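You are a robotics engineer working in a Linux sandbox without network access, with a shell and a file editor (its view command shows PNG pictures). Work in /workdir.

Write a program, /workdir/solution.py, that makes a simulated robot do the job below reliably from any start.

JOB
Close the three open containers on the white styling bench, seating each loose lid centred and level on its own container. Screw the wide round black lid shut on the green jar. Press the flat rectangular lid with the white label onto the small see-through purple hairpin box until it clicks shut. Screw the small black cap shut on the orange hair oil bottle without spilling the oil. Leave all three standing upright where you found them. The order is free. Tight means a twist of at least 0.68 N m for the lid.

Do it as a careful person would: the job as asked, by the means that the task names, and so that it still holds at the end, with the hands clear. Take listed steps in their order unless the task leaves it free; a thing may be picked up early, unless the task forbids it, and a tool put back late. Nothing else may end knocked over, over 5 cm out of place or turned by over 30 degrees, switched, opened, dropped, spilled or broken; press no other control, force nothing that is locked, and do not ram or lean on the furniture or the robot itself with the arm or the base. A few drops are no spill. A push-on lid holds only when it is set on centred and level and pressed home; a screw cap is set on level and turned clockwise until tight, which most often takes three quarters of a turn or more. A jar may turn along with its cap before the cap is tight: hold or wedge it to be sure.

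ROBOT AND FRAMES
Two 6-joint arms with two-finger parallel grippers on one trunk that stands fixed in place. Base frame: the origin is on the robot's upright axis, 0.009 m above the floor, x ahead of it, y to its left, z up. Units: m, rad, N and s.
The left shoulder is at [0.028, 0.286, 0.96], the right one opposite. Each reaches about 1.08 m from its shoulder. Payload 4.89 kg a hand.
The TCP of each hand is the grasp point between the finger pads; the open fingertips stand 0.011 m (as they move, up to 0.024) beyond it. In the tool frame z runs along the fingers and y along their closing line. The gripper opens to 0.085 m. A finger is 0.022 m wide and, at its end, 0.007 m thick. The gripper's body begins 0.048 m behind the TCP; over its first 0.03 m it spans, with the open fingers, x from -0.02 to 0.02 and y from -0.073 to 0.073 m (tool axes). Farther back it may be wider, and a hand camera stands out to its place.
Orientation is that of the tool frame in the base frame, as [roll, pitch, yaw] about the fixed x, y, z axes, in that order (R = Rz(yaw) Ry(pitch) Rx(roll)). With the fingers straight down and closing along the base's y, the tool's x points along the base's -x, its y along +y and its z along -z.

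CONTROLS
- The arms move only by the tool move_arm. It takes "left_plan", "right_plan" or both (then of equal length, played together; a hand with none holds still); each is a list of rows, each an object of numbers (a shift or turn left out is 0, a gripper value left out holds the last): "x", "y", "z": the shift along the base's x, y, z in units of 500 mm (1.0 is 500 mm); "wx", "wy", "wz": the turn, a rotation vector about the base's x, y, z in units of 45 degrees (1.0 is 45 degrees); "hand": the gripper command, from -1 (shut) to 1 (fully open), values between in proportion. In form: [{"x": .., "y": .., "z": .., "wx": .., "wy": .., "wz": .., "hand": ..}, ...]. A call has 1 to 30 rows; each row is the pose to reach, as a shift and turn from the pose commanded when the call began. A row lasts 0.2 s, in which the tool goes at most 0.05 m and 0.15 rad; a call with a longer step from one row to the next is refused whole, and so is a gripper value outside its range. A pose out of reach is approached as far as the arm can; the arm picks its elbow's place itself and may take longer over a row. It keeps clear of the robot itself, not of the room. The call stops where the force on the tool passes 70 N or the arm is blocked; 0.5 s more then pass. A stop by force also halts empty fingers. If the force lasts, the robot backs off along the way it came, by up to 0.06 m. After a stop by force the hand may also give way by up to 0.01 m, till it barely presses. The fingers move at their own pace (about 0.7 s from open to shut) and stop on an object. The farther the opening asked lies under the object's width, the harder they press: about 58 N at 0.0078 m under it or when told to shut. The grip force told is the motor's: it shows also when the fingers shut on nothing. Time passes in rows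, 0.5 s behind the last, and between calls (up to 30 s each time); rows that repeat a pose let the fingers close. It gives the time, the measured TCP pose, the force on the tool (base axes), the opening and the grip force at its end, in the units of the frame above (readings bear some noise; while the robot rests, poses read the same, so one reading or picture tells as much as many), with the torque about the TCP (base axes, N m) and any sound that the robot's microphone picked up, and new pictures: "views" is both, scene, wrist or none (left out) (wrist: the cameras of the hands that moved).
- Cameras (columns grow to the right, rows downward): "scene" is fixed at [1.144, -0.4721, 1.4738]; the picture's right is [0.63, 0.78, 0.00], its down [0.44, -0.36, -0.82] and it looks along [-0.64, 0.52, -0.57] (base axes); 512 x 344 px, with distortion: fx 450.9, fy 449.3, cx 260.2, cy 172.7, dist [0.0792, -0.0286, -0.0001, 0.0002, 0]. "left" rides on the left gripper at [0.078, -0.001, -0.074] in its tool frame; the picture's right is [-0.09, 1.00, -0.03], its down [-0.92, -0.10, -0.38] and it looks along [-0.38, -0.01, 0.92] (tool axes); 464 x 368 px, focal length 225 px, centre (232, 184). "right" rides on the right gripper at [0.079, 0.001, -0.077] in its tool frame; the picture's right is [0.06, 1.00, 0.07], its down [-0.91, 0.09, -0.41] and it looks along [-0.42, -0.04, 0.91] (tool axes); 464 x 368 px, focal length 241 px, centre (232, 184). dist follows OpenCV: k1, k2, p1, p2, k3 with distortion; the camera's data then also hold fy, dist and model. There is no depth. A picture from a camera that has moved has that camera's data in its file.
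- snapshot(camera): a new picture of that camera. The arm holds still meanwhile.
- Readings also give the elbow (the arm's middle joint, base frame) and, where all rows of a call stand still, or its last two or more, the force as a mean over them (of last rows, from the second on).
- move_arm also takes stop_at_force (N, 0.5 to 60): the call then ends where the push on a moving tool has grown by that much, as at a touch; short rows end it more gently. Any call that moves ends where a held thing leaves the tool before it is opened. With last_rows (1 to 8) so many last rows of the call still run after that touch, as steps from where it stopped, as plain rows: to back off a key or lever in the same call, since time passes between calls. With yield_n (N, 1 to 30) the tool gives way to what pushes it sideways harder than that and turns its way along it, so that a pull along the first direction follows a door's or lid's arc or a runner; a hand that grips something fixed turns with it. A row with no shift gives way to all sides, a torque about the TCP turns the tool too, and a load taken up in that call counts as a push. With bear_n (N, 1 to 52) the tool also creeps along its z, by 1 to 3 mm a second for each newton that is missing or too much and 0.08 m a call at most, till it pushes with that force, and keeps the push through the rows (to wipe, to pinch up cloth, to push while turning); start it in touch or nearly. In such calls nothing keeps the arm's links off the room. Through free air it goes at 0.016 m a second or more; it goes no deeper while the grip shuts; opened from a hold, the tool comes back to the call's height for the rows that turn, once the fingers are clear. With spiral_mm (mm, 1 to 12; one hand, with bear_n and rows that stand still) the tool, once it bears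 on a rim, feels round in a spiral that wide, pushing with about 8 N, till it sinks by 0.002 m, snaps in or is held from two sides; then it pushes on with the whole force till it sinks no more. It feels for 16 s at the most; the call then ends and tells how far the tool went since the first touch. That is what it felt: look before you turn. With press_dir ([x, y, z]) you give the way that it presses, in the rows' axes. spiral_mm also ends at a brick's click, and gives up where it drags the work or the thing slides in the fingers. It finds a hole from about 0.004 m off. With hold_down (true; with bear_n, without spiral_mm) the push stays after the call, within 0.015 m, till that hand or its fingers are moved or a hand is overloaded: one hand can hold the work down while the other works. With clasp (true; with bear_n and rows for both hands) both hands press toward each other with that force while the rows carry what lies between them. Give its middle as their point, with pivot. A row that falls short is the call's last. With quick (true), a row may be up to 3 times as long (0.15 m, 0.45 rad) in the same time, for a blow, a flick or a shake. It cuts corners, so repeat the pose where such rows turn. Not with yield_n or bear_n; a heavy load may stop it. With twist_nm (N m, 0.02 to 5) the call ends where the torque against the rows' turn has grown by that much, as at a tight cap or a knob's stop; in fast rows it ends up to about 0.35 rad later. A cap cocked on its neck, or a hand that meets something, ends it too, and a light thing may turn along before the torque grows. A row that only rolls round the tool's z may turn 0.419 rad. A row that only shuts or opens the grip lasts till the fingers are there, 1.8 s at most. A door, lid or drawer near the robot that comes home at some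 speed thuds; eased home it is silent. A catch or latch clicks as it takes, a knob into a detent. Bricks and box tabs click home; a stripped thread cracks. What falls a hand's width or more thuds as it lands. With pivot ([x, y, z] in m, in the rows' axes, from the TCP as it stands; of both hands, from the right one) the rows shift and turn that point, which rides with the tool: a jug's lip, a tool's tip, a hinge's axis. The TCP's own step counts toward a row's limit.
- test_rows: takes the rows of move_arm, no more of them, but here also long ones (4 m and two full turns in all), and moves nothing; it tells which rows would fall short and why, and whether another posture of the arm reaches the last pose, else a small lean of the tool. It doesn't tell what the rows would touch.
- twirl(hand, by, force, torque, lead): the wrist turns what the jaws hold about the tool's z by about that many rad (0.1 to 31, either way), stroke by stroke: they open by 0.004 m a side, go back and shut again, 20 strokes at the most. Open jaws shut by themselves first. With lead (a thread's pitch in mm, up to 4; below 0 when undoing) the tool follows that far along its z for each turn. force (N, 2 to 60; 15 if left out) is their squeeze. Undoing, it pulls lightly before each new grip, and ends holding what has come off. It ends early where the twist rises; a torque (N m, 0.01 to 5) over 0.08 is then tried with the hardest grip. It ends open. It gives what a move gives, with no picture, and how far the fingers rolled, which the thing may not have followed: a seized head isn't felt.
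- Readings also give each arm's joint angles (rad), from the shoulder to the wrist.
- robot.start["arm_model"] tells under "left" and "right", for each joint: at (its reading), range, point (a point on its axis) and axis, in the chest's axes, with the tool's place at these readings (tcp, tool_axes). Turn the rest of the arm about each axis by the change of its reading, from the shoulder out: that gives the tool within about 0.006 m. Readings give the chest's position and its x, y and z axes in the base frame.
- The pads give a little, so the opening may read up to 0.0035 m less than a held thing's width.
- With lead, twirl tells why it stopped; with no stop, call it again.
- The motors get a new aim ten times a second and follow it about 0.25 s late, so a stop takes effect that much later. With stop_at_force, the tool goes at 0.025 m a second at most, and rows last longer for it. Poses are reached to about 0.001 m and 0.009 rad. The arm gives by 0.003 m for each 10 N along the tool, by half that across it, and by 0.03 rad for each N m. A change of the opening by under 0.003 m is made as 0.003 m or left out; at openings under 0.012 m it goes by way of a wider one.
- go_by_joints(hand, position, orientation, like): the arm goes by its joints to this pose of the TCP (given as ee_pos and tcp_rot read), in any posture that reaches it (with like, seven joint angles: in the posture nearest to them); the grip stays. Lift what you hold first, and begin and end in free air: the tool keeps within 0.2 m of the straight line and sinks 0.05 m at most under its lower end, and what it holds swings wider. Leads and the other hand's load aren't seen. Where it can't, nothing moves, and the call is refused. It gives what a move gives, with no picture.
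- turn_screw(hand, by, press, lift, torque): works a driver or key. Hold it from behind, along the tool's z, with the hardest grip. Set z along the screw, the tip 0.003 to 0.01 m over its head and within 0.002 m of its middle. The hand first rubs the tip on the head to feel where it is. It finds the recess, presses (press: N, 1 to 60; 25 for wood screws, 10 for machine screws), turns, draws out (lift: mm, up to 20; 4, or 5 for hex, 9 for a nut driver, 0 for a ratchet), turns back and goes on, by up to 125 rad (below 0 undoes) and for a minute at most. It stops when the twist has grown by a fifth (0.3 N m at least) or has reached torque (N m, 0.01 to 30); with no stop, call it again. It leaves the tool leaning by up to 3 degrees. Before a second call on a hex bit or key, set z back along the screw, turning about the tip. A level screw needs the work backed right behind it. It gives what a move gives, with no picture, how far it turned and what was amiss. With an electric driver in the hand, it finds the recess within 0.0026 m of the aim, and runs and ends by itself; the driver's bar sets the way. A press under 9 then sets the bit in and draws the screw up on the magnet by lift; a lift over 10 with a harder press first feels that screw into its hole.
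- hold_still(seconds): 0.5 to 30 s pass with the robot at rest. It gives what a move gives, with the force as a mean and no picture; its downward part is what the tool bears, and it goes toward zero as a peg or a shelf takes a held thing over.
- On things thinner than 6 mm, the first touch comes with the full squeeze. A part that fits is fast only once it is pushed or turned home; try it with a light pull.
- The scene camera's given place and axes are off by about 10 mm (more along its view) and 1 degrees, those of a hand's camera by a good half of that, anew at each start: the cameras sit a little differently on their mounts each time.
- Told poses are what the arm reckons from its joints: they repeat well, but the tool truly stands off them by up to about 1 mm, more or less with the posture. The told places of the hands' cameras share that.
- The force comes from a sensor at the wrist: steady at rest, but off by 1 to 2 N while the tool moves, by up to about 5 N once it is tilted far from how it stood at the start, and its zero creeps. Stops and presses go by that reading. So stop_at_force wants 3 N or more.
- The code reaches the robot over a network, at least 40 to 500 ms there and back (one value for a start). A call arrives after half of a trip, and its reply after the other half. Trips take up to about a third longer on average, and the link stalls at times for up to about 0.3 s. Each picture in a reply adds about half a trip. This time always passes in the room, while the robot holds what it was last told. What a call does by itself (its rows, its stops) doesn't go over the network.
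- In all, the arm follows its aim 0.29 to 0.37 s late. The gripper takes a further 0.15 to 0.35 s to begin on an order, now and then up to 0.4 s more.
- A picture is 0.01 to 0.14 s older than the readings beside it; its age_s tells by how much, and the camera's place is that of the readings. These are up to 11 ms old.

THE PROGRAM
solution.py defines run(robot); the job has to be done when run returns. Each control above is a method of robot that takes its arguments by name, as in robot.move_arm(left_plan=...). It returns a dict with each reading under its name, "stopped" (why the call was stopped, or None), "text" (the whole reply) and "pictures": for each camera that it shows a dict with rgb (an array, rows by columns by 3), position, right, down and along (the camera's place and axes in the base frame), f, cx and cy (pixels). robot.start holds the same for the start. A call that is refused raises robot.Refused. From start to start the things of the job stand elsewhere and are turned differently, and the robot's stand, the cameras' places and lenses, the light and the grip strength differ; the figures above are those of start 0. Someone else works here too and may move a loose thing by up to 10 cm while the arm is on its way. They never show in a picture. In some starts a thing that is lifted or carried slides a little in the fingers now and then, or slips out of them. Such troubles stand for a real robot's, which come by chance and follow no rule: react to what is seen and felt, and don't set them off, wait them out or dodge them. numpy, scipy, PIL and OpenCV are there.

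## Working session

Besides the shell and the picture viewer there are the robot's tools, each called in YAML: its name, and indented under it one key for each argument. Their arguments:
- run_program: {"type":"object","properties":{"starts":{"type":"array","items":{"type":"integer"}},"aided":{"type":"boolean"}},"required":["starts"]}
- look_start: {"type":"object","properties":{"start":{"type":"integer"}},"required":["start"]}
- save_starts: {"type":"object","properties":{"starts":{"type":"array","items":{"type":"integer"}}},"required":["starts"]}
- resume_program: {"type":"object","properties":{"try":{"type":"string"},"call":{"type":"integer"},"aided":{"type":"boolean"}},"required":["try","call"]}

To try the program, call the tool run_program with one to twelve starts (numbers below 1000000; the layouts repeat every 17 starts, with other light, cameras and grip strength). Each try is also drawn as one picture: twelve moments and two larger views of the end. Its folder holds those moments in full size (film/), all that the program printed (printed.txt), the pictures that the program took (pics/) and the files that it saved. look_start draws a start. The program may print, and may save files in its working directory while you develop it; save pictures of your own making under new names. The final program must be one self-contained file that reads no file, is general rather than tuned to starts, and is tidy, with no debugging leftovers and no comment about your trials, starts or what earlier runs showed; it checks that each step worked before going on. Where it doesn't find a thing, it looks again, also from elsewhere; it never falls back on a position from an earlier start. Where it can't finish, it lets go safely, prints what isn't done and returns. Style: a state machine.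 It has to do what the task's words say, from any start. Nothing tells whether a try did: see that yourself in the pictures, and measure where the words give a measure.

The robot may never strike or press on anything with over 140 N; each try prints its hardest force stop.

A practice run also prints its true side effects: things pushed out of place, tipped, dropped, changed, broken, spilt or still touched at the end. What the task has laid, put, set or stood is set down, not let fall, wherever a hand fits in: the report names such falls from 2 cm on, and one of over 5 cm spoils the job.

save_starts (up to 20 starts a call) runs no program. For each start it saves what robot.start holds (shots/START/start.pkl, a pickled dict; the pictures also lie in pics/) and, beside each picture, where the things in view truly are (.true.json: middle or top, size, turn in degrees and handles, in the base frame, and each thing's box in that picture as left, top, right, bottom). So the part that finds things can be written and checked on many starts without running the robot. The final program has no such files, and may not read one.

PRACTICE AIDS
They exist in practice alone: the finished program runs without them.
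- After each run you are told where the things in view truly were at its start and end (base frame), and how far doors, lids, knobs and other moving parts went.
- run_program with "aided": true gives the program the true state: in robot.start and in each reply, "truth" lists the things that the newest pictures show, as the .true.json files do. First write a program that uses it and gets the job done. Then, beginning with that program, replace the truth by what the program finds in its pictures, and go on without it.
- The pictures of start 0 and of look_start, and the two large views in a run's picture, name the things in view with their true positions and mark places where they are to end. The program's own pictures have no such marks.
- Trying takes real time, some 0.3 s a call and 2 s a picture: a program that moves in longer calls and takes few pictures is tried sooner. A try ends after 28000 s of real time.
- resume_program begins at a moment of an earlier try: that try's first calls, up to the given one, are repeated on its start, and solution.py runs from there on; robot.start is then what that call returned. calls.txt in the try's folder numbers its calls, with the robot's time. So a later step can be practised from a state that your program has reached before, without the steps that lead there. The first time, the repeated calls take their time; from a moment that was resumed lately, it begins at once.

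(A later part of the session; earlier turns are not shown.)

```bash
cd /workdir && cat src/f_arm.py && cat dev/hook.py dev/mk.sh dev/o.sh dev/ed.py
```

```text
# --------------------------------------------------------------------------
# Working the arms
# --------------------------------------------------------------------------

TWIRL_SQUEEZE = 10  # N
TWIST_STIFFNESS = 17.0  # N m per rad, of two hands that turn against each other


class Link:
    """The way to the robot; it keeps the newest readings and the sounds heard."""

    def __init__(self, robot):
        self.robot, self.readings, self.sounds = robot, dict(robot.start), []

    def call(self, control, **arguments):
        try:
            reply = getattr(self.robot, control)(**arguments)
        except self.robot.Refused as refusal:
            raise Setback(f"{control} was refused: {refusal}") from refusal
        self.readings.update(reply)
        self.sounds += re.findall(r"heard: (.*)", reply["text"])
        return reply


class Arm:
    def __init__(self, link, side, mount):
        self.link, self.side, self.mount = link, side, mount
        self.load = {}  # the frames of the things carried, in the tool frame, by name
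        self.held_width, self.open_width = None, FULL_OPENING

    def reading(self, name):
        return np.array(self.link.readings[f"{self.side}_{name}"], float)

    pose = property(lambda self: Pose(self.reading("ee_pos"),
                                      Rotation.from_euler("xyz", self.reading("tcp_rot")).as_matrix()))
    opening = property(lambda self: float(np.clip(self.reading("gripper_width"), 0, FULL_OPENING)))
    holds = property(lambda self: self.held_width is not None and abs(self.opening - self.held_width) < 0.004)

    def follow(self, poses, opening=None, **options):
        """Moves through poses, one a row, and returns why that was stopped, or None."""
        start = self.pose
        for first in range(0, len(poses), 30):
            rows = []
            for pose in poses[first:first + 30]:
                numbers = [*(pose.at - start.at) / 0.5, *turn_between(start.axes, pose.axes) / (np.pi / 4)]
                if opening is not None:
                    numbers.append(np.clip(2 * opening / FULL_OPENING - 1, -1, 1))
                rows.append(dict(zip(("x", "y", "z", "wx", "wy", "wz", "hand"), map(float, numbers))))
            stopped = self.link.call("move_arm", **{f"{self.side}_plan": rows}, **options)["stopped"]
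            if stopped:
                return stopped
            start = pose
        return None

    def go_through(self, poses, opening=None):
        goal = poses[-1]
        for _ in range(2):
            stopped = self.follow(poses + [goal], opening)
            if stopped:
                raise Setback(f"the {self.side} hand was stopped: {stopped}")
            if length(self.pose.at - goal.at) < 0.005:
                return
            poses = self.pose.toward(goal, 0.025, 0.14)
        raise Setback(f"the {self.side} hand fell short of its aim")

    def go(self, pose, step=0.025, opening=None):
        self.go_through(self.pose.toward(pose, step, 0.14), opening)

    def settle(self, pose):
        """Takes out what error a move has left."""
        for _ in range(2):
            if length(self.pose.at - pose.at) > 0.0006 or length(turn_between(self.pose.axes, pose.axes)) > 0.006:
                self.go(pose)

    def feel(self, pose, step=0.0025, force=4.0):
        """Creeps to a pose and returns whether something was touched on the way."""
        stopped = self.follow(self.pose.toward(pose, step, 0.05), stop_at_force=force)
        if stopped and "force" not in stopped:
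            raise Setback(f"the {self.side} hand was stopped: {stopped}")
        return stopped is not None

    def land(self, pose, beyond):
        """Feels down to a pose at which a touch is expected, and `beyond` it if need be."""
        if self.feel(pose.raised(0.005), 0.003):
            return True
        self.settle(pose.raised(0.005))
        return self.feel(pose.raised(-beyond), 0.0015)

    def bear(self, force, **options):
        return self.follow([self.pose] * 5, bear_n=force, **options)

    def open(self, opening):
        self.load, self.held_width, self.open_width = {}, None, opening
        self.follow([self.pose], opening)

    def grip(self, width, squeeze=FULL_OPENING):
        """Shuts the fingers on something of about that width."""
        self.follow([self.pose], width - squeeze)
        if not (-0.005 < self.opening - width < 0.003 and self.reading("grip_force") > 5):
            raise Setback(f"the {self.side} fingers shut to {self.opening:.4f} m instead of {width:.4f} m")
        self.held_width = self.opening

    def twirl(self, angle, torque):
        """Turns a screw lid clockwise, stroke by stroke. Returns how far that went and why it ended, if early."""
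        self.load = {}
        reply = self.link.call("twirl", hand=self.side, by=angle, force=TWIRL_SQUEEZE, torque=torque,
                               lead=float(np.copysign(4, angle)))
        return abs(float(re.search(r"fingers rolled: (\S+)", reply["text"])[1])), reply["stopped"]

    def twist(self, torque):
        """Turns what is gripped clockwise until it resists with that torque, and returns the torque reached."""
        slack, reached = self.reading("ft_torque")[2], [0.0]
        while len(reached) < 10 and reached[-1] < 0.92 * torque:
            angle = max(0.012, (torque - reached[-1]) / TWIST_STIFFNESS)
            self.go(Pose(self.pose.at, turn(-angle * UP) @ self.pose.axes))
            reached.append(self.reading("ft_torque")[2] - slack)
        self.go(Pose(self.pose.at, turn(0.8 * reached[-1] / TWIST_STIFFNESS * UP) @ self.pose.axes))
        return max(reached)

    def look(self):
        picture = self.link.call("snapshot", camera=self.side)["pictures"][self.side]
        return View(picture, self.pose, self.opening, self.mount)




# ---------------- development hook
import builtins, pickle, time, traceback
DEV_ONLY = LID_OF
def DEV_INIT(p): pass
_f = open('out.txt', 'w', buffering=1)
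def _s(a):
    if isinstance(a, (np.ndarray, list, tuple)) and len(a) and not isinstance(a[0], str): return '(' + ' '.join(f'{x:.1f}' for x in a) + ')'
    return f'{a:.2f}' if isinstance(a, (float, np.floating)) else str(a)
def note(*a): builtins.print(' ', *map(_s, a), file=_f)
_np = [0]
def print(*a):
    builtins.print('PRINT', *a, file=_f); _np[0] += 1
    if _np[0] < 7 and 'tightened' not in str(a) or 'Not done' in str(a) or 'All three' in str(a): builtins.print(*[str(x)[:90] for x in a])
_N = {'hair clay jar': 'jar', 'hair oil bottle': 'bottle', 'hairpin box': 'box', 'hairpin box lid': 'box lid'}
class _Proxy:
    def __init__(s, r): s.r = r; s.start = r.start; s.Refused = r.Refused; s.n = 0; s.T = {}; s.last = dict(r.start); s.pics = []; s.job = None
    def __getattr__(s, name):
        def f(**k):
            s.n += 1
            rep = getattr(s.r, name)(**k); s.last.update(rep); l = s.last
            h = k.get('hand') or k.get('camera') or ('left' if 'left_plan' in k else 'right')
            if name == 'snapshot':
                tr = rep.get('truth') or []; tr = tr if isinstance(tr, list) else tr.get('things', []); ch = []
                for t in tr:
                    n = _N.get(t['name']) or (t['name'] == 'lid' and ('jar lid' if max(t['size']) > .05 else 'cap')) or (t['name'] == 'brush pot' and 'pot')
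                    if n:
                        d = f"{n}[{t['centre'][0]*1e3:.0f} {t['centre'][1]*1e3:.0f} {t['foot_top_z'][0]*1e3:.0f}-{t['foot_top_z'][1]*1e3:.0f} y{t['yaw']:.0f} t{t['tilt']:.0f}]"
                        if s.T.get(n, (0,))[0] != d: ch.append(d)
                        s.T[n] = (d, t)
                builtins.print(f'#{s.n} look {h[0]}', *(['TRUE'] + ch if ch else []), file=_f)
                s.pics.append((s.n, h, rep['pictures'][h], {a: b for a, b in l.items() if a.startswith(h)}, {n: t[1] for n, t in s.T.items()}, s.job.scene.mounts[h].copy(), {n: t.values.copy() for n, t in s.job.things.items()}))
            else:
                ex = [x[:110] for x in rep['text'].split('\n') if x and not x.startswith(('left_', 'right_', 'chest', 'clock', 'pictures', 'left joints', 'right joints'))]
                P = Pose(np.array(l[h + '_ee_pos']), Rotation.from_euler('xyz', l[h + '_tcp_rot']).as_matrix())
                o = ' '.join(f'{a}={b}' for a, b in k.items() if 'plan' not in a and a != 'hand')
                builtins.print(f"#{s.n} {name[:5]} {h[0]} n{len(k.get(h + '_plan', []))} {o} t={l['clock']:.0f} p{_s(P.at*1e3)} yaw{np.degrees(P.yaw):.0f} l{np.degrees(length(P.swing)):.1f} F{_s(l[h+'_ft_force'])} Tz{l[h+'_ft_torque'][2]:.2f} w{l[h+'_gripper_width']*1e3:.1f} g{l[h+'_grip_force']:.0f}", *ex, file=_f)
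            return rep
        return f
def run(robot):
    p = _Proxy(robot); p.job = Job(p)
    for n in LID_OF:
        if n not in DEV_ONLY: p.job.setbacks[n] = SETBACKS_TO_CLOSE
    DEV_INIT(p)
    try: p.job.run()
    except Exception: builtins.print('CRASH', traceback.format_exc(), file=_f); raise
    finally:
        sc = p.job.scene
        pickle.dump(p.pics, open('pics.pkl', 'wb'))
        if sc.room is not None: pickle.dump((sc.level, sc.edge.at, sc.edge_yaw, sc.edge_span, sc.voxels[:1, :1, :1], sc.room.astype(np.float16)), open('scene.pkl', 'wb'))
#!/bin/bash
cd /workdir; cat src/*.py dev/hook.py "$@" > solution.py; python3 -m pyflakes solution.py 2>/dev/null | head; python3 -c "import ast;ast.parse(open('solution.py').read())"
#!/bin/bash
# o.sh START [from-call [to-call]]
d=$(ls -d /workdir/runs/*_start$1 | tail -1)
awk -v a=${2:-0} -v b=${3:-99999} '/^#/{n=substr($1,2)+0} n>=a&&n<=b' $d/out.txt | sed 's/stopped in row \([0-9]*\) ([a-z]* hand): the force on the tool changed.*/TOUCH row \1/; s/stop_at_force=4.0/feel/; s/move_ //' | cut -c1-330
import glob
def sub(key,old,new,n=1):
    f=glob.glob(f'/workdir/src/{key}_*.py')[0] if len(key)==1 else key; s=open(f).read()
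    assert s.count(old)>=1 and (n==0 or s.count(old)==n),(s.count(old),old)
    open(f,'w').write(s.replace(old,new))
def between(key,a,b,new):
    f=glob.glob(f'/workdir/src/{key}_*.py')[0] if len(key)==1 else key; s=open(f).read()
    assert s.count(a)==1,(s.count(a),a); i=s.index(a); j=s.index(b,i) if b else len(s)
    open(f,'w').write(s[:i]+new+s[j:])
```

```bash
cd /workdir && sed -n 1,330p src/g_job.py
```

```text
# --------------------------------------------------------------------------
# Skills: looking at, taking, carrying and setting down things
# --------------------------------------------------------------------------

# Viewpoints of the left hand as (x, y, yaw, lean); the right hand takes their mirror images.
FIRST_LOOKS = ((0.72, 0.25, -1.3, 0.25), (0.72, 0.25, -0.2, 0.45))
TOUR = ((0.70, 0.60, 0, 0.2), (0.86, 0.56, -1.5, 0), (0.86, 0.30, -1.5, 0), (0.84, 0.04, -1.5, 0),
        (0.70, 0.00, 0, 0.3), (0.82, 0.12, 1.3, 0), (0.86, 0.44, 1.5, 0), (0.72, 0.30, 0, 0.2))
FIRST_LOOK_HEIGHT = 1.24
TOUR_HEIGHT = 0.27  # over the bench


class Skills:
    def __init__(self, robot):
        self.link, self.scene = Link(robot), Scene()
        self.arms = {side: Arm(self.link, side, self.scene.mounts[side]) for side in SIDE}
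        self.holder = None  # the arm that holds a container from the front
        self.recent = []  # the views in which a thing was last located
        self.astray = set()  # the things that have fallen or gone

    things = property(lambda self: self.scene.things)

    @property
    def planner(self):
        arm = self.holder
        return Planner(self.scene, arm and arm_spheres(arm.side, arm.pose, arm.opening))

    # ---- moving about

    @staticmethod
    def parking_pose(side, z):
        return Pose(np.array([0.54, 0.48 * SIDE[side], z]), attitude(0.0))

    def nearest_arm(self, thing):
        return min(self.arms.values(), key=lambda arm: length(thing.foot - arm_base(arm.side)))

    def carried(self, arm, pose):
        """The things in a hand, as they would be with the hand at a pose."""
        return [self.things[name].placed(pose.carrying(frame)) for name, frame in arm.load.items()]

    def travel(self, arm, goal, opening=None, but=()):
        """Takes a hand to a pose by a free way, after getting the other one out of the way if that is idle."""
        other = self.arms[OTHER[arm.side]]
        if other is not self.holder:
            self.park(other)
        load = as_load(self.carried(arm, arm.pose), arm.pose)
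        widest = max(arm.opening, opening or 0.0)
        arm.go_through(self.planner.route(arm.side, arm.pose, goal, widest, load, [*but, *arm.load]))
        if opening is not None and abs(opening - arm.opening) > 0.002:
            arm.open(opening)

    def park(self, arm):
        goal = self.parking_pose(arm.side, self.scene.level + TOUR_HEIGHT)
        if length(arm.pose.at - goal.at) > 0.06:
            arm.go_through(self.planner.route(arm.side, arm.pose, goal, arm.opening))

    # ---- looking and feeling

    def look_round(self, stops, z, shift=0.0):
        """Views from a row of viewpoints at one height, with one hand after the other."""
        views = []
        for side, arm in self.arms.items():
            for x, y, yaw, lean in stops:
                pose = Pose(np.array([x, (y + shift) * SIDE[side], z]), attitude(yaw * SIDE[side], lean))
                arm.go(within_reach(side, pose), 0.04, FULL_OPENING)
                views.append(arm.look())
            arm.go(self.parking_pose(side, z), 0.04)
        return views

    def look_at(self, thing, arm, earlier=()):
        """Two new views of a thing from above."""
        views = []
        for pose in sorted(self.planner.viewpoints(arm.side, thing, earlier),
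                           key=lambda pose: abs(pose.yaw - arm.pose.yaw)):
            self.travel(arm, pose, FULL_OPENING)
            views.append(arm.look())
        return views

    def touch_bench(self):
        """The height of the bench, felt at a free spot among the things."""
        middle = np.mean([thing.foot for thing in self.things.values()], axis=0)
        arm = self.arms["left" if middle[1] > 0 else "right"]
        pose = self.planner.free_spot(arm.side, Pose(middle, attitude(0.0)).backed(fingertip(0.0)), 0.0)
        arm.open(0.0)
        self.travel(arm, pose.raised(HOVER))
        touched = arm.land(pose, 0.012)
        felt = arm.pose.at[2] - fingertip(0.0)
        arm.go(pose.raised(HOVER))
        return felt if touched and abs(felt - self.scene.level) < 0.008 else self.scene.level

    def locate(self, name, arm):
        """Looks at a thing from above, following it if it has moved, and returns it as it now stands."""
        tried = []
        for _ in range(3):
            known = self.things[name]
            self.recent = self.look_at(known, arm, tried)
            tried += self.recent
            area = around(known.foot, 0.16)
            thing = self.scene.find(known, self.recent, area) or self.scene.find(known, tried, area)
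            if thing:
                self.things[name], tried = thing, []
                if length(thing.foot - known.foot) < 0.04:
                    self.follow_neighbours(thing, self.recent)
                    return thing
        self.astray.add(name)
        raise Setback(f"the {name} is not near the place where it was")

    def follow_neighbours(self, thing, views):
        """Notes the new place of any other thing that the views show to have been moved."""
        for other in list(self.things.values()):
            if other is not thing and self.scene.has_left(other, views):
                self.things[other.name] = self.scene.find(other, views, around(other.foot, 0.14)) or other
                note("neighbour", other.name, (self.things[other.name].foot - other.foot) * 1e3)

    def confirm(self, name, view, tolerance=0.005):
        """Makes sure by a close view that a thing is where it should be, and returns it as it stands."""
        known = self.things[name]
        thing = known.moved(known.foot)
        mark = self.scene.measure(thing, [view], PLACE_SPREADS)
        note("confirm", name, mark, (thing.foot - known.foot) * 1e3)
        if mark < 0.4 or length(thing.foot - known.foot) > tolerance:
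            raise Setback(f"the {name} is not where it should be")
        if self.recent:
            self.scene.refine(thing, self.recent + [view])
        self.things[name], self.recent = thing, []
        return thing

    # ---- handling things

    def take(self, names, grasp):
        """Grips the last of some stacked things, which has just been located."""
        arm = self.arms[grasp.side]
        thing = self.things[names[-1]]
        if self.recent[0].mount is not arm.mount and length(self.locate(thing.name, arm).foot - thing.foot) > 0.006:
            raise Setback(f"the {thing.name} has been moved")
        opening, width = opening_for(thing, grasp.yaw), handle_width(thing, grasp.yaw)
        arm.open(opening)
        self.travel(arm, grasp.on(thing).raised(HOVER), but=names)
        thing = self.confirm(thing.name, arm.look())
        pose = grasp.on(thing)
        if thing.name == "box lid" and not self.scene.is_raised(thing):
            sunk = fingertip(width) - fingertip(opening) + 0.001
            if not arm.land(pose.raised(-sunk), 0.006) or abs(arm.pose.at[2] + sunk - pose.at[2]) > 0.003:
                raise Setback("the fingers did not reach the bench beside the box lid")
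            arm.go(arm.pose.raised(sunk))
        else:
            brink = pose.raised(HANDLES[thing.name][1] * thing.height + 0.002)
            touched = arm.feel(brink, 0.005)
            if not touched:
                arm.settle(brink)
            if touched or arm.feel(pose, 0.004):
                raise Setback(f"the fingers met something on their way round the {thing.name}")
        arm.grip(width, SQUEEZES[thing.name])
        before = thing.foot
        sizes = {WIDTH: 0.001, HEIGHT: 0.0003, LONG_SIDE: 0.02}
        mark = self.scene.measure(thing, [arm.look()], {X: 0.001, Y: 0.001, YAW: 0.03, **sizes})
        note("gripped", mark, (thing.foot - before) * 1e3, arm.pose.to_local(thing.foot) * 1e3, thing.width * 1e3)
        for name in names:
            self.things[name].values[[X, Y]] = thing.foot[:2]
            arm.load[name] = arm.pose.relative(self.things[name].frame())

    def check_load(self, arm):
        """Looks at how the gripped thing sits in the fingers, notes it if it has slid, and returns the view."""
        name = list(arm.load)[-1]
        view, expected = arm.look(), arm.pose.carrying(arm.load[name])
        if not arm.holds:
            raise Setback(f"the {name} has slipped out of the fingers")
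        thing = self.things[name].placed(expected)
        as_taken = self.scene.measure(thing, [view], {}, ())
        spreads = {X: 0.004, Y: 0.004, FOOT: 0.006, YAW: 0.05, TILT_X: 0.05, TILT_Y: 0.05}
        as_fitted = self.scene.measure(thing, [view], spreads, (22, 22, 16, 12, 8, 5, 3, 2.5))
        note("load", name, as_taken, as_fitted, (thing.foot - expected.at) @ arm.pose.axes * 1e3, np.degrees(thing.tilt))
        if as_fitted > max(SURE, as_taken + 0.2):
            arm.load = {other: arm.pose.relative(thing.frame().carrying(arm.load[name].relative(frame)))
                        for other, frame in arm.load.items()}
        return view

    def carry(self, names, stations):
        """Carries stacked things, just located, low over the bench to the best of some stations."""
        grasp, station, way = self.planner.carriage([self.things[name] for name in names], stations)
        arm = self.arms[grasp.side]
        self.take(names, grasp)
        arm.go_through([arm.pose.shifted(shift) for shift in way])
        self.check_load(arm)
        self.set_down(arm)
        return station

    def put_aside(self, arm, axes):
        """Sets what a hand carries on a free spot of the bench, with the hand turned to `axes`."""
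        pose = Pose(arm.pose.at, axes)
        things = self.carried(arm, pose)
        pose = pose.raised(-self.planner.headroom(things[0].spheres()))
        spot = self.planner.free_spot(arm.side, pose, arm.open_width, as_load(things, pose), list(arm.load))
        self.travel(arm, spot.raised(0.015))
        self.set_down(arm)

    def set_down(self, arm):
        """Lowers what a hand carries until it stands on the bench, and lets go."""
        lowest = self.carried(arm, arm.pose)[0]
        if not arm.feel(arm.pose.raised(-self.planner.headroom(lowest.spheres()) - 0.02), 0.0015):
            raise Setback(f"the {lowest.name} did not come to stand on the bench")
        self.let_go(arm, self.scene.level)

    def let_go(self, arm, level=None):
        """Opens a hand and lifts it clear. What it carried is noted as standing upright, at `level` if given."""
        things = self.carried(arm, arm.pose)
        for thing in things:
            sunk = 0.0 if level is None else things[0].foot[2] - level
            self.things[thing.name] = thing.moved([*things[0].foot[:2], thing.foot[2] - sunk])
        arm.open(arm.open_width)
        arm.go(within_reach(arm.side, arm.pose.raised(HOVER)), 0.015)


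# --------------------------------------------------------------------------
# The job, as a state machine: each state is a method that returns the next
# --------------------------------------------------------------------------

TIGHT = 0.68  # N m
SNUG = 0.25  # N m
TWISTS = {"jar": 1.3, "bottle": 1.0}  # N m
LEAST_TURN, MOST_TURN = 2.6, 9.5  # rad, of a lid that runs down its thread
PRESS_FORCES = (15, 30, 42, 52)  # N
PATIENCE = 4  # setbacks with one container before the others get their turn
SETBACKS_TO_CLOSE, SETBACKS_TO_PUT_BACK, SETBACKS_IN_ALL = 12, 16, 20  # for each container


class Job(Skills):
    def __init__(self, robot):
        super().__init__(robot)
        self.homes = {}  # where the containers that have been carried off were found
        self.turned = {}  # for the containers whose lid has caught its thread, how far that has been turned
        self.closed = set()
        self.faults = []
        self.setbacks = dict.fromkeys([None, *LID_OF], 0)
        self.name = None  # of the container in work
        self.worker = None  # the arm that handles its lid
        self.laying = None  # the grasp with which the box lid is laid on

    container = property(lambda self: self.things[self.name])
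    lid = property(lambda self: self.things[LID_OF[self.name]])
    stack = property(lambda self: [self.name, LID_OF[self.name]] if self.name in self.turned else [self.name])

    def run(self):
        state = self.survey
        while state:
            try:
                note("STATE", state.__name__, self.name)
                state = state()
            except Setback as setback:
                state = self.after_setback(setback, self.recover)
        self.report()

    def after_setback(self, reason, remedy):
        print(f"Setback: {reason}")
        self.setbacks[self.name] += 1
        return remedy if self.setbacks[self.name] < SETBACKS_IN_ALL else self.give_up

    def report(self):
        self.faults += [f"the {name} is not closed" for name in LID_OF if name not in self.closed]
        self.faults += [f"the {name} is not back in its place" for name in self.homes]
        print(f"Not done: {'; '.join(self.faults)}." if self.faults else "All three are closed and in their places.")

    def locate_container(self, arm):
        top = self.locate(self.stack[-1], arm)
        self.things[self.name] = self.container.moved([*top.foot[:2], self.scene.level])
        return self.container

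    # ---- deciding what to do

    def survey(self):
        """Finds the bench and the things on it."""
        for shift in (0.0, 0.1, -0.08):
            first = self.look_round(FIRST_LOOKS, FIRST_LOOK_HEIGHT, shift)
            jar = rough_jar(first)
            views = first + self.look_round(TOUR, jar.foot[2] + 0.26 if jar else FIRST_LOOK_HEIGHT, shift)
            missing = self.scene.map_out(views)
            if not missing:
                break
        self.faults = [f"the {name} was not found" for name in missing]
        if not self.things:
            return None
        self.scene.calibrate(views, self.touch_bench())
        return self.choose

    def choose(self):
        """Picks the container to work on, and its next step."""
        waiting = [name for name, lid in LID_OF.items() if name not in self.closed
                   and {name, lid} <= set(self.things) and self.setbacks[name] < SETBACKS_TO_CLOSE]
        next_up = min(waiting, key=lambda name: self.setbacks[name] // PATIENCE, default=None)
        away = [name for name in self.homes if name != next_up and self.setbacks[name] < SETBACKS_TO_PUT_BACK]
        self.name = away[0] if away else next_up
        if self.name is None:
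            return self.stand_clear
        if self.astray & {self.name, self.lid.name}:
            return self.search
        if away:
            return self.take_home
        if self.lid.tilt or self.scene.is_raised(self.lid) and self.name not in ("box", *self.turned):
            return self.shift_lid
        return self.fetch_box_lid if self.name == "box" else self.bring_to_edge

    def stand_clear(self):
        for arm in self.arms.values():
            self.park(arm)
        return None

    # ---- the box

    def fetch_box_lid(self):
        """Takes the box lid."""
        transfer = self.planner.lid_transfer(self.lid, self.container)
        arm = self.arms[transfer[0].side] if transfer else self.nearest_arm(self.container)
        self.locate("box", arm)
        self.locate("box lid", arm)
        transfer = self.planner.lid_transfer(self.lid, self.container)
        if transfer is None:
            return self.after_setback("the box lid cannot be taken from where it lies to the box", self.shift_lid)
        taking, self.laying = transfer
        self.worker = self.arms[taking.side]
        self.take(["box lid"], taking)
        return self.lay_box_lid

    def lay_box_lid(self):
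        """Lays the lid centred and level on the box."""
        arm, box = self.worker, self.container
        self.link.sounds.clear()
        self.travel(arm, self.laying.on(self.lid.moved(box.top, box.yaw)).raised(LID_HOVER))
        box = self.confirm("box", self.check_load(arm))
        lid = self.carried(arm, arm.pose)[0]
        pose = lid.moved(box.top, lid.yaw + wrap(box.yaw - lid.yaw, np.pi)).frame().holding(arm.load["box lid"])
```

```bash
cd /workdir && sed -n 330,800p src/g_job.py
```

```text
        pose = lid.moved(box.top, lid.yaw + wrap(box.yaw - lid.yaw, np.pi)).frame().holding(arm.load["box lid"])
        if not arm.land(pose.raised(0.002), 0.012):
            raise Setback("the box lid did not come to lie on the box")
        note("lay depth", (arm.pose.at - pose.at) * 1e3)
        self.let_go(arm)
        return self.press_box_lid

    def press_box_lid(self):
        """Presses on the lid's middle, harder and harder, until it clicks."""
        arm, box = self.worker, self.container
        self.astray.add("box lid")
        lid = self.confirm("box lid", arm.look())
        note("lid on box", (lid.foot - box.top) * 1e3, np.degrees(wrap(lid.yaw - box.yaw, np.pi)))
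        if length((lid.foot - box.top)[:2]) > 0.003 or abs(wrap(lid.yaw - box.yaw, np.pi)) > 0.07:
            raise Setback("the box lid does not lie centred on the box")
        arm.open(0.0)
        pose = Pose(box.top + 2 * lid.height * UP, arm.pose.axes).backed(fingertip(0.0))
        if not arm.land(pose, 0.008) or arm.pose.at[2] - pose.at[2] > 0.005 + 0.011 * length(pose.swing):
            raise Setback("the box lid does not lie level on the box")
        note("press depth", (arm.pose.at - pose.at) * 1e3)
        for force in PRESS_FORCES:
            arm.bear(force, press_dir=[0, 0, -1])
            if any("snap" in sound or "click" in sound for sound in self.link.sounds):
                self.closed.add("box")
                break
        arm.go(pose.raised(HOVER))
        if "box" not in self.closed:
            raise Setback("the box lid did not click")
        self.astray.discard("box lid")
        return self.choose

    # ---- the jar and the bottle

    def bring_to_edge(self):
        """Sets the container where one hand can hold it from the front while the other one works."""
        container = self.locate_container(self.nearest_arm(self.container))
        stations = self.planner.stations(container, self.lid)
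        if not stations:
            return self.after_setback(f"the {self.lid.name} lies awkwardly", self.shift_lid)
        here = [station for station in stations if length(station.foot - container.foot) < 1e-6]
        if here:
            station = min(here, key=lambda station: station.cost)
        else:
            self.homes.setdefault(self.name, container.foot)
            station = self.carry(self.stack, stations)
        self.worker = self.arms[station.turner]
        return self.hold_container

    def hold_container(self):
        """Grips the container's body with a level hand."""
        arm, known = self.arms[OTHER[self.worker.side]], self.container
        container = self.locate_container(arm)
        if length(container.foot - known.foot) > 0.015:
            raise Setback(f"the {self.name} has been moved")
        self.homes.setdefault(self.name, container.foot)
        pose, width = self.planner.holding_pose(container), min(container.width, FULL_OPENING) - 0.002
        self.travel(arm, pose.backed(0.1))
        self.holder = arm
        arm.settle(pose.backed(container.radius + 0.02))
        barely_fits = container.width > FULL_OPENING - 0.005
        for short in (0.016, 0.0) if barely_fits else (0.0,):  # a first grip with the fingertips centres it
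            if arm.holds:
                arm.open(FULL_OPENING)
            if arm.feel(pose.backed(short), 0.003):
                raise Setback(f"the hand met something on its way round the {self.name}")
            arm.grip(width, 0.005 if short else 0.011)
        return self.fetch_lid

    def fetch_lid(self):
        """Takes the screw lid."""
        self.locate_container(self.worker)
        note("held at", self.holder.pose.to_local(self.container.foot) * 1e3)
        if self.holder.pose.to_local(self.container.foot)[2] > 0.03 or not self.holder.holds:
            raise Setback(f"the {self.name} is not held")
        if self.name not in self.turned:
            self.locate(self.lid.name, self.worker)
        grasps = self.planner.grasps(self.lid, [self.worker.side], but=self.stack[:-1])
        if not grasps:
            raise Setback(f"the {self.lid.name} cannot be gripped while the {self.name} is held there")
        self.take([self.lid.name], grasps[0])
        return self.screw_lid if self.name in self.turned else self.seat_lid

    def seat_lid(self):
        """Sets the lid centred and level on the neck."""
        arm, name = self.worker, self.lid.name
        on_rim = self.lid.moved(self.container.top).frame()
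        self.travel(arm, on_rim.holding(arm.load[name]).raised(LID_HOVER))
        self.check_load(arm)
        pose = on_rim.holding(arm.load[name])
        if not arm.land(pose, self.lid.height + 0.008):
            raise Setback(f"the {name} did not meet the {self.name}")
        note("seat depth", (arm.pose.at - pose.at) * 1e3)
        if pose.at[2] - arm.pose.at[2] < 0.35 * self.lid.height:
            arm.bear(10, spiral_mm=5)
            note("spiral depth", (arm.pose.at - pose.at) * 1e3)
        if pose.at[2] - arm.pose.at[2] < 0.35 * self.lid.height:
            raise Setback(f"the {name} did not sink onto the {self.name}")
        return self.screw_lid

    def screw_lid(self):
        """Turns the lid down until it is snug."""
        self.things[self.lid.name] = shut_lid(self.lid, self.container)
        angle, stopped = self.worker.twirl(MOST_TURN, SNUG)
        self.turned[self.name] = self.turned.get(self.name, 0.0) + angle
        if not self.holder.holds or stopped and "twist" not in stopped:
            raise Setback(f"the {self.name} got away while its lid was turned")
        if not stopped or self.turned[self.name] < LEAST_TURN:
            return self.after_setback(f"the {self.lid.name} did not run down its thread", self.unscrew_lid)
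        return self.tighten_lid

    def tighten_lid(self):
        """Twists the lid tight, measuring the torque."""
        self.worker.grip(self.lid.width)
        twist = self.worker.twist(TWISTS[self.name])
        self.holder.open(FULL_OPENING)
        self.let_go(self.worker)
        if twist < 1.1 * TIGHT:
            raise Setback(f"the {self.lid.name} slipped at a twist of {twist:.2f} N m")
        print(f"The {self.lid.name} is tightened with {twist:.2f} N m.")
        self.closed.add(self.name)
        return self.release_container

    def release_container(self):
        """Opens the holding hand and draws it back."""
        arm, self.holder = self.holder, None
        if arm:
            arm.open(FULL_OPENING)
            arm.go(arm.pose.backed(0.1), 0.008)
        return self.choose

    def take_home(self):
        """Sets the container back where it was found."""
        home = self.homes[self.name]
        if length(self.locate_container(self.nearest_arm(self.container.moved(home))).foot - home) < 0.012:
            del self.homes[self.name]
        else:
            self.carry(self.stack, [Station(home, 0.0)])
        return self.choose

    # ---- when something has gone wrong

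    def recover(self):
        """Frees both hands."""
        for arm in self.arms.values():
            if arm.load and arm.holds:
                self.put_aside(arm, arm.pose.axes)
            elif arm.load:
                self.astray.add(list(arm.load)[-1])
                self.let_go(arm, self.scene.level)
            elif arm is not self.holder and arm.pose.at[2] < self.scene.level + SAFE_HEIGHT - HOVER:
                self.let_go(arm)
        return self.release_container

    def search(self):
        """Looks for a thing that fell or has gone: near its last place, then all over the bench."""
        name = self.lid.name if self.lid.name in self.astray else self.name
        self.astray.remove(name)
        known = self.things[name]
        find = self.scene.find if name in self.stack else self.scene.find_fallen
        views = self.look_at(known, self.nearest_arm(known))
        views += self.look_at(known, self.nearest_arm(known), views)
        thing = find(known, views, around(known.foot, 0.2))
        if thing is None:
            self.stand_clear()
            thing = find(known, self.look_round(TOUR, self.scene.level + TOUR_HEIGHT), WORK_AREA)
        if thing is None:
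            self.setbacks[self.name] += PATIENCE - 2
            raise Setback(f"the {name} is nowhere to be seen")
        note("found", name, thing.middle * 1e3, np.degrees(thing.yaw), np.degrees(thing.tilt))
        self.things[name] = thing
        return self.choose

    def shift_lid(self):
        """Lays a lid that lies tilted, on something or out of reach flat on a free spot."""
        lid = self.lid
        side, pose, laying = self.planner.righting(lid)
        arm = self.arms[side]
        self.astray.add(lid.name)
        arm.open(opening_for(lid, pose.yaw))
        self.travel(arm, pose.backed(HOVER), but=[lid.name])
        arm.settle(pose.backed(HOVER))
        if arm.feel(pose) and length(arm.pose.at - pose.at) > 0.004:
            raise Setback(f"the fingers met something on their way round the {lid.name}")
        arm.grip(handle_width(lid, pose.yaw), SQUEEZES[lid.name])
        arm.load[lid.name] = arm.pose.relative(lid.frame())
        if arm.feel(within_reach(side, arm.pose.raised(0.02)), force=8):
            arm.open(arm.open_width)
            raise Setback(f"the {lid.name} is stuck")
        self.put_aside(arm, laying)
        self.astray.remove(lid.name)
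        return self.choose

    def unscrew_lid(self):
        """Takes off a lid that has not found its thread."""
        arm, lid = self.worker, self.lid
        arm.twirl(-MOST_TURN, 2 * TWISTS[self.name])
        arm.grip(lid.width)
        arm.load[lid.name] = grasp_pose(lid, arm.pose.yaw).relative(lid.frame())
        if arm.feel(arm.pose.raised(LID_HOVER), force=10):
            arm.open(arm.open_width)
            raise Setback(f"the {lid.name} does not come off")
        del self.turned[self.name]
        return self.recover

    def give_up(self):
        """Lowers whatever is still held, lets go of it and lifts the hands clear."""
        for arm in sorted(self.arms.values(), key=lambda arm: arm is self.holder):
            with suppress(Setback):
                if arm.load and arm.holds:
                    self.set_down(arm)
                else:
                    self.let_go(arm)
        return None


def run(robot):
    Job(robot).run()
```

```bash
cd /workdir && cat src/b_view.py src/c_fit.py
```

```text
# --------------------------------------------------------------------------
# Pictures
# --------------------------------------------------------------------------

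def corners(xs, ys, zs):
    return np.array([[x, y, z] for x in xs for y in ys for z in zs])


def finger_blocks(opening, pad):
    """Convex blocks, in the tool frame, that cover the fingers and the palm."""
    tip, half = fingertip(opening), opening / 2
    blocks = [corners((-0.02, 0.018 + pad), (-0.045, 0.045), (-0.07, -0.047 + pad))]
    for sign in (-1, 1):
        end = corners((-0.011 - pad, 0.011 + pad), (half - pad, half + 0.014 + pad), (tip - 0.038, tip + pad))
        joint = corners((-0.02, 0.02 + pad), (half - pad, half + 0.033 + pad), (tip - 0.036 + pad,))
        root = corners((-0.02, 0.02 + pad), (0.0, 0.075), (-0.07,))
        blocks += [end * [1, sign, 1], np.vstack([joint, root]) * [1, sign, 1]]
    return blocks


def sample(image, pixels, outside=np.nan):
    """Values of an image at sub-pixel places."""
    flat = np.ascontiguousarray(pixels, np.float32).reshape(-1, pixels.shape[-2], 2)
    values = cv2.remap(image.astype(np.float32, copy=False), flat, None, cv2.INTER_LINEAR,
                       borderMode=cv2.BORDER_CONSTANT, borderValue=(outside,) * 4)
    return values.reshape(pixels.shape[:-1] + image.shape[2:])


def filled(mask):
    return mask | ndimage.binary_fill_holes(ndimage.binary_closing(mask, iterations=2))


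class View:
    """A picture from a hand camera. `mount` is that camera's correction, shared by its views."""

    def __init__(self, picture, tool, opening, mount):
        self.rgb = np.asarray(picture["rgb"], np.float32)
        self.focal = np.array([picture["f"], picture.get("fy", picture["f"])])
        self.centre = np.array([picture["cx"], picture["cy"]]) - 0.5
        axes = np.column_stack([picture["right"], picture["down"], picture["along"]])
        self.told = Pose(np.array(picture["position"], float), Rotation.from_matrix(axes).as_matrix())
        self.tool, self.opening, self.mount = tool, opening, mount

    @property
    def camera(self):
        return Pose(self.told.to_base(self.mount[:3]), self.told.axes @ turn(self.mount[3:]))

    def project(self, points):
        local = self.camera.to_local(points)
        return self.centre + self.focal * local[..., :2] / np.maximum(local[..., 2:], 0.005)

    def holds(self, point):
        """Whether a point lies in the picture and near enough to be measured."""
        inside = np.abs(self.project(point) - self.centre) < self.centre
        return bool(inside.all()) and length(point - self.told.at) < 0.6

    def cover(self, blocks):
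        """Mask of the pixels that some convex blocks cover."""
        mask = np.zeros(self.rgb.shape[:2], np.uint8)
        for block in blocks:
            pixels = np.clip(self.project(block), -20000, 20000)
            cv2.fillConvexPoly(mask, cv2.convexHull(np.round(pixels).astype(np.int32)), 1)
        return mask > 0

    def fingers(self):
        pad = 0.0015 if self.mount.any() else 0.008
        return self.cover([self.tool.to_base(block) for block in finger_blocks(self.opening, pad)])

    @cached_property
    def glare(self):
        return cv2.GaussianBlur(self.rgb, (0, 0), 1.0).max(axis=2) > 249

    @cached_property
    def tone(self):
        """Colours relative to the white of the bench."""
        smooth = cv2.GaussianBlur(self.rgb, (0, 0), 0.7)
        light = np.where(self.glare, 0, smooth.mean(axis=2))
        low, high = np.percentile(light, [78, 96])
        white = np.median(smooth[(light >= low) & (light <= high)], axis=0)
        return smooth / np.maximum(white, 1.0)

    @cached_property
    def tints(self):
        """For each colour, an image that is high on things of that colour and low on the bench."""
        red, green, blue = np.moveaxis(self.tone, 2, 0)
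        return {"black": 1 - (red + green + blue) / 3,
                "green": 3 * (green - red) + 0.3 * (1 - red),
                "orange": 2 * (red - blue),
                "white": 1.5 * green,
                "purple": 4 * (red + blue - 2 * green) * ~self.glare + 1.5 * (1 - green)}

    @cached_property
    def masks(self):
        """For each colour, how surely a pixel has it."""
        tone = cv2.GaussianBlur(self.tone, (0, 0), 0.8)
        light = tone.mean(axis=2)
        red, green, blue = np.moveaxis(tone, 2, 0) / (light + 0.06)
        spread = np.ptp(tone, axis=2) / (light + 0.06)
        pale = ~ndimage.binary_dilation(spread > 0.25, iterations=3) & (light > 0.4) & ~self.glare
        return {"black": (light < 0.4) & (spread < 0.35),
                "green": filled((green - red > 0.18) & (green - blue > 0.13)),
                "orange": filled((red - green > 0.13) & (green - blue > 0.16)),
                "purple": np.clip((np.minimum(red + 0.01, blue) - green) / 0.04, 0, 1) * pale,
                "bare": (light > 0.62) & (spread < 0.2),
                "light": np.minimum(light, 1)}

    def shows(self, mask, points):
        """The value of a mask where each point lies in the picture; NaN where it is out of sight."""
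        return sample(np.where(self.fingers(), np.nan, self.masks[mask]), self.project(points))


# --------------------------------------------------------------------------
# The things of the job, and fitting their outlines to pictures
# --------------------------------------------------------------------------

@dataclass(frozen=True)
class Kind:
    """The usual look of a thing."""
    colour: str
    plain_at: float  # share of the height at which the colour shows best
    width: float
    height: float
    rings: tuple  # side profile from the foot up: (share of the height, share of the width)
    long_side: float = 0.0  # in widths; 0 for round things
    corner: float = 0.0  # radius, in widths


KINDS = {
    "jar": Kind("green", 0.6, 0.080, 0.0538, ((0, .88), (.07, .99), (.25, 1.005), (.42, 1), (.57, .93), (.68, .85),
                                              (.74, .86), (.8, .82), (1, .845))),
    "bottle": Kind("orange", 0.6, 0.0422, 0.130, ((0, .85), (.025, .98), (.62, .99), (.7, .92), (.83, .62),
                                                  (.86, .6), (1, .63))),
    "jar lid": Kind("black", 0.6, 0.0735, 0.0152, ((0, 1), (.92, 1), (1, .96))),
    "cap": Kind("black", 0.6, 0.0318, 0.0205, ((0, .99), (.94, .99), (1, .95))),
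    "box lid": Kind("purple", 0.6, 0.0483, 0.0050, ((0, .975), (1, 1)), 1.603, 0.075),
    "box": Kind("purple", 0.95, 0.0463, 0.0400, ((0, .93), (.05, 1), (1, 1)), 1.627, 0.14),
}
X, Y, FOOT, WIDTH, HEIGHT, YAW, LONG_SIDE, TILT_X, TILT_Y = range(9)
RING_POINTS = 32
RING_WAYS = np.array([heading(2 * np.pi * (k + 0.5) / RING_POINTS)[:2] for k in range(RING_POINTS)])


class Thing:
    """A thing's place and size, as one vector that the fit can adjust."""

    def __init__(self, name, foot, yaw=0.0):
        self.name, self.kind = name, KINDS[name]
        self.values = np.array([*foot, self.kind.width, self.kind.height, yaw, self.kind.long_side, 0.0, 0.0])

    foot = property(lambda self: self.values[:3].copy())
    top = property(lambda self: self.foot + self.height * UP)
    middle = property(lambda self: self.frame().to_base(self.height / 2 * UP))
    width = property(lambda self: float(self.values[WIDTH]))
    height = property(lambda self: float(self.values[HEIGHT]))
    yaw = property(lambda self: float(self.values[YAW]))
    tilt = property(lambda self: length(self.values[TILT_X:]))
    is_round = property(lambda self: not self.kind.long_side)
    radius = property(lambda self: self.width / 2 * float(np.hypot(1.0, self.values[LONG_SIDE])))

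    def moved(self, foot, yaw=None):
        """An upright copy at another place."""
        other = Thing(self.name, foot)
        other.values[WIDTH:TILT_X] = self.values[WIDTH:TILT_X]
        other.values[YAW] = self.yaw if yaw is None else yaw
        return other

    def placed(self, frame):
        """A copy in any attitude."""
        upside_down = Pose(frame.at, frame.axes * [-1, 1, -1])
        other = self.moved(frame.at, upside_down.yaw)
        other.values[TILT_X:] = upside_down.swing[:2]
        return other

    def tipped(self, tilt):
        """A copy turned about its middle."""
        axes = turn(tilt) @ self.frame().axes
        return self.placed(Pose(self.middle - self.height / 2 * axes[:, 2], axes))

    def frame(self):
        return Pose(self.foot, turn([*self.values[TILT_X:], 0.0]) @ turn(self.yaw * UP))

    def vertices(self):
        levels, shares = np.array(self.kind.rings).T
        half = shares[:, None, None] * self.width / 2
        if self.is_round:
            flat = half * RING_WAYS
        else:
            corner = self.kind.corner * self.width
            extra = np.array([(self.values[LONG_SIDE] - 1) * self.width / 2, 0.0])
            flat = np.sign(RING_WAYS) * (half + extra - corner) + corner * RING_WAYS
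        heights = np.repeat(levels * self.height, RING_POINTS)
        return self.frame().to_base(np.column_stack([flat.reshape(-1, 2), heights]))

    def spheres(self):
        """Points all over the thing, as spheres without a radius."""
        points = self.vertices()[1::3]
        return np.column_stack([points, np.zeros(len(points))])

    def distance(self, points):
        """About how far points lie outside the thing."""
        local = self.frame().to_local(points)
        if self.is_round:
            levels, shares = np.array(self.kind.rings).T
            beside = np.hypot(local[..., 0], local[..., 1])
            beside = beside - np.interp(local[..., 2] / self.height, levels, shares) * self.width / 2
        else:
            gap = np.abs(local[..., :2]) - np.array([self.values[LONG_SIDE], 1.0]) * self.width / 2
            beside = np.linalg.norm(np.maximum(gap, 0), axis=-1) + np.minimum(gap.max(axis=-1), 0)
        above = local[..., 2] - self.height
        return np.hypot(np.maximum(beside, 0), np.maximum(above, 0)) + np.minimum(np.maximum(beside, above), 0)


class Label:
    """The label on the box lid, which tells that lid from the box's own rim."""
    kind = Kind("white", 1.0, 0.0, 0.0, ())
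    MIDDLE, HALF = np.array([0.0, 0.2475]), np.array([0.26, 0.1475])  # shares of the lid's sides

    def __init__(self, lid):
        self.lid, self.values = lid, lid.values

    def vertices(self):
        sides = self.lid.width * np.array([self.values[LONG_SIDE], 1.0])
        xs, ys = ((self.MIDDLE + np.outer([-1, 1], self.HALF)) * sides).T
        return self.lid.frame().to_base(corners(xs, ys, [1.45 * self.lid.height]))

    def distance(self, points):
        """How far points lie beside the label."""
        local, outline = (self.lid.frame().to_local(some)[..., :2] for some in (points, self.vertices()))
        return np.maximum(outline.min(axis=0) - local, local - outline.max(axis=0)).max(axis=-1)


class Outline:
    """The edge points that a view shows near a thing's expected outline."""

    def __init__(self, view, thing, hidden, reach):
        self.view, self.thing = view, thing
        pixels = view.project(thing.vertices())
        first = cv2.convexHull(pixels.astype(np.float32), returnPoints=False)[:, 0]
        second = np.roll(first, -1)
        sides = pixels[second] - pixels[first]
        spans = np.linalg.norm(sides, axis=1) + 1e-9
        ends = np.cumsum(spans)
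        spots = np.linspace(0, ends[-1], int(np.clip(ends[-1] / 2.5, 16, 120)), endpoint=False)
        side = np.searchsorted(ends, spots, side="right")
        first, second = first[side], second[side]
        share = (1 - (ends[side] - spots) / spans[side])[:, None]
        expected = pixels[first] + share * sides[side]
        normals = sides[side][:, ::-1] * [1, -1] / spans[side][:, None]
        normals *= np.sign(np.sum(normals * (expected - pixels.mean(axis=0)), axis=1))[:, None]

        steps = np.arange(-reach - 1.5, reach + 1.6, 0.5)
        probes = expected[:, None] + steps[:, None] * normals[:, None]
        profile = sample(view.tints[thing.kind.colour], probes)
        usable = np.abs(first // RING_POINTS - second // RING_POINTS) <= 1
        usable &= np.isfinite(profile).all(axis=1)
        usable &= sample(hidden, probes[:, np.abs(steps) < 2], 1.0).max(axis=1) < 0.5
        fall = np.nan_to_num(profile[:, :-4] - profile[:, 4:])
        steps = steps[2:-2]
        best = 1 + np.argmax((fall * (1 - 0.3 * (steps / reach) ** 2))[:, 1:-1], axis=1)
        before, peak, after = (fall[np.arange(len(best)), best + k] for k in (-1, 0, 1))
        offset = steps[best] + 0.25 * (after - before) / np.maximum(2 * peak - before - after, 1e-6)
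        found = usable & (peak > 0.05) & (peak >= np.maximum(before, after))

        self.in_view, self.usable = float(usable.mean()), int(usable.sum())
        self.first, self.second, self.share = first[found], second[found], share[found]
        self.normals = normals[found]
        self.edge = (expected + offset[:, None] * normals)[found]

    def misfit(self):
        """How many pixels the thing's outline now lies outside each edge point."""
        vertices = self.thing.vertices()
        points = vertices[self.first] * (1 - self.share) + vertices[self.second] * self.share
        return np.sum((self.view.project(points) - self.edge) * self.normals, axis=1)

    def support(self):
        """The share of the visible outline that lies on an edge."""
        return float(np.sum(np.abs(self.misfit()) < 1.2) / max(self.usable, 1))


class Unknown:
    """One number to fit. It may stand in several vectors; `spread` says how far it may stray."""

    def __init__(self, vectors, index, spread, change=0.0):
        self.vectors, self.index, self.spread, self.change = vectors, index, spread, change

    def add(self, amount):
        self.change += amount
        for vector in self.vectors:
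            vector[self.index] += amount

    def affects(self, outline):
        return any(v is outline.thing.values or v is outline.view.mount for v in self.vectors)


def unknowns_of(thing, spreads):
    return [Unknown([thing.values], index, spread) for index, spread in spreads.items()
            if not (thing.is_round and index in (YAW, LONG_SIDE))]


def adjust(outlines, unknowns, tolerance):
    """One robust Gauss-Newton step, in units of each unknown's spread."""
    slopes, misfits = [], []
    for outline in outlines:
        misfit = outline.misfit()
        slope = np.zeros((len(misfit), len(unknowns)))
        for column, unknown in enumerate(unknowns):
            if unknown.affects(outline):
                unknown.add(1e-3 * unknown.spread)
                slope[:, column] = (outline.misfit() - misfit) / 1e-3
                unknown.add(-1e-3 * unknown.spread)
        slopes.append(slope)
        misfits.append(misfit)
    slope, misfit = np.vstack(slopes), np.concatenate(misfits)
    strayed = np.array([unknown.change / unknown.spread for unknown in unknowns])
    step = np.zeros(len(unknowns))
    for _ in range(8):
        weight = (1 + ((misfit + slope @ step) / tolerance) ** 2) ** -2 / tolerance ** 2
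        weighted = slope.T * weight
        step = -np.linalg.solve(weighted @ slope + np.eye(len(step)), weighted @ misfit + strayed)
    for unknown, amount in zip(unknowns, step):
        unknown.add(amount * unknown.spread)


def fit(pairs, unknowns, others=(), reaches=(10, 10, 7, 5, 3, 2.5, 2.5)):
    """Fits the unknowns to (view, thing) pairs and returns the outlines as they then lie."""
    def in_front(thing):
        return [other.vertices() for other in others
                if other.name != thing.name and other.kind.colour != "purple" and other.top[2] > thing.top[2]]

    hidden = [(view.fingers() | view.cover(in_front(thing))).astype(np.float32) for view, thing in pairs]

    def outlines(reach):
        return [Outline(view, part, mask, reach) for (view, thing), mask in zip(pairs, hidden)
                for part in ([thing, Label(thing)] if thing.name == "box lid" else [thing])]

    for reach in reaches:
        adjust(outlines(reach), unknowns, 0.4 * reach)
    return outlines(2.5)


def support(outlines):
    """How well a thing, and its label, show in the better half of those views that hold a fair part of it."""
    def support_of(kind):
        shares = sorted(outline.support() for outline in outlines
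                        if outline.thing.kind is kind and outline.in_view > 0.3)
        return float(np.mean(shares[(len(shares) - 1) // 2:])) if shares else 0.0

    return min(support_of(outline.thing.kind) for outline in outlines)
```

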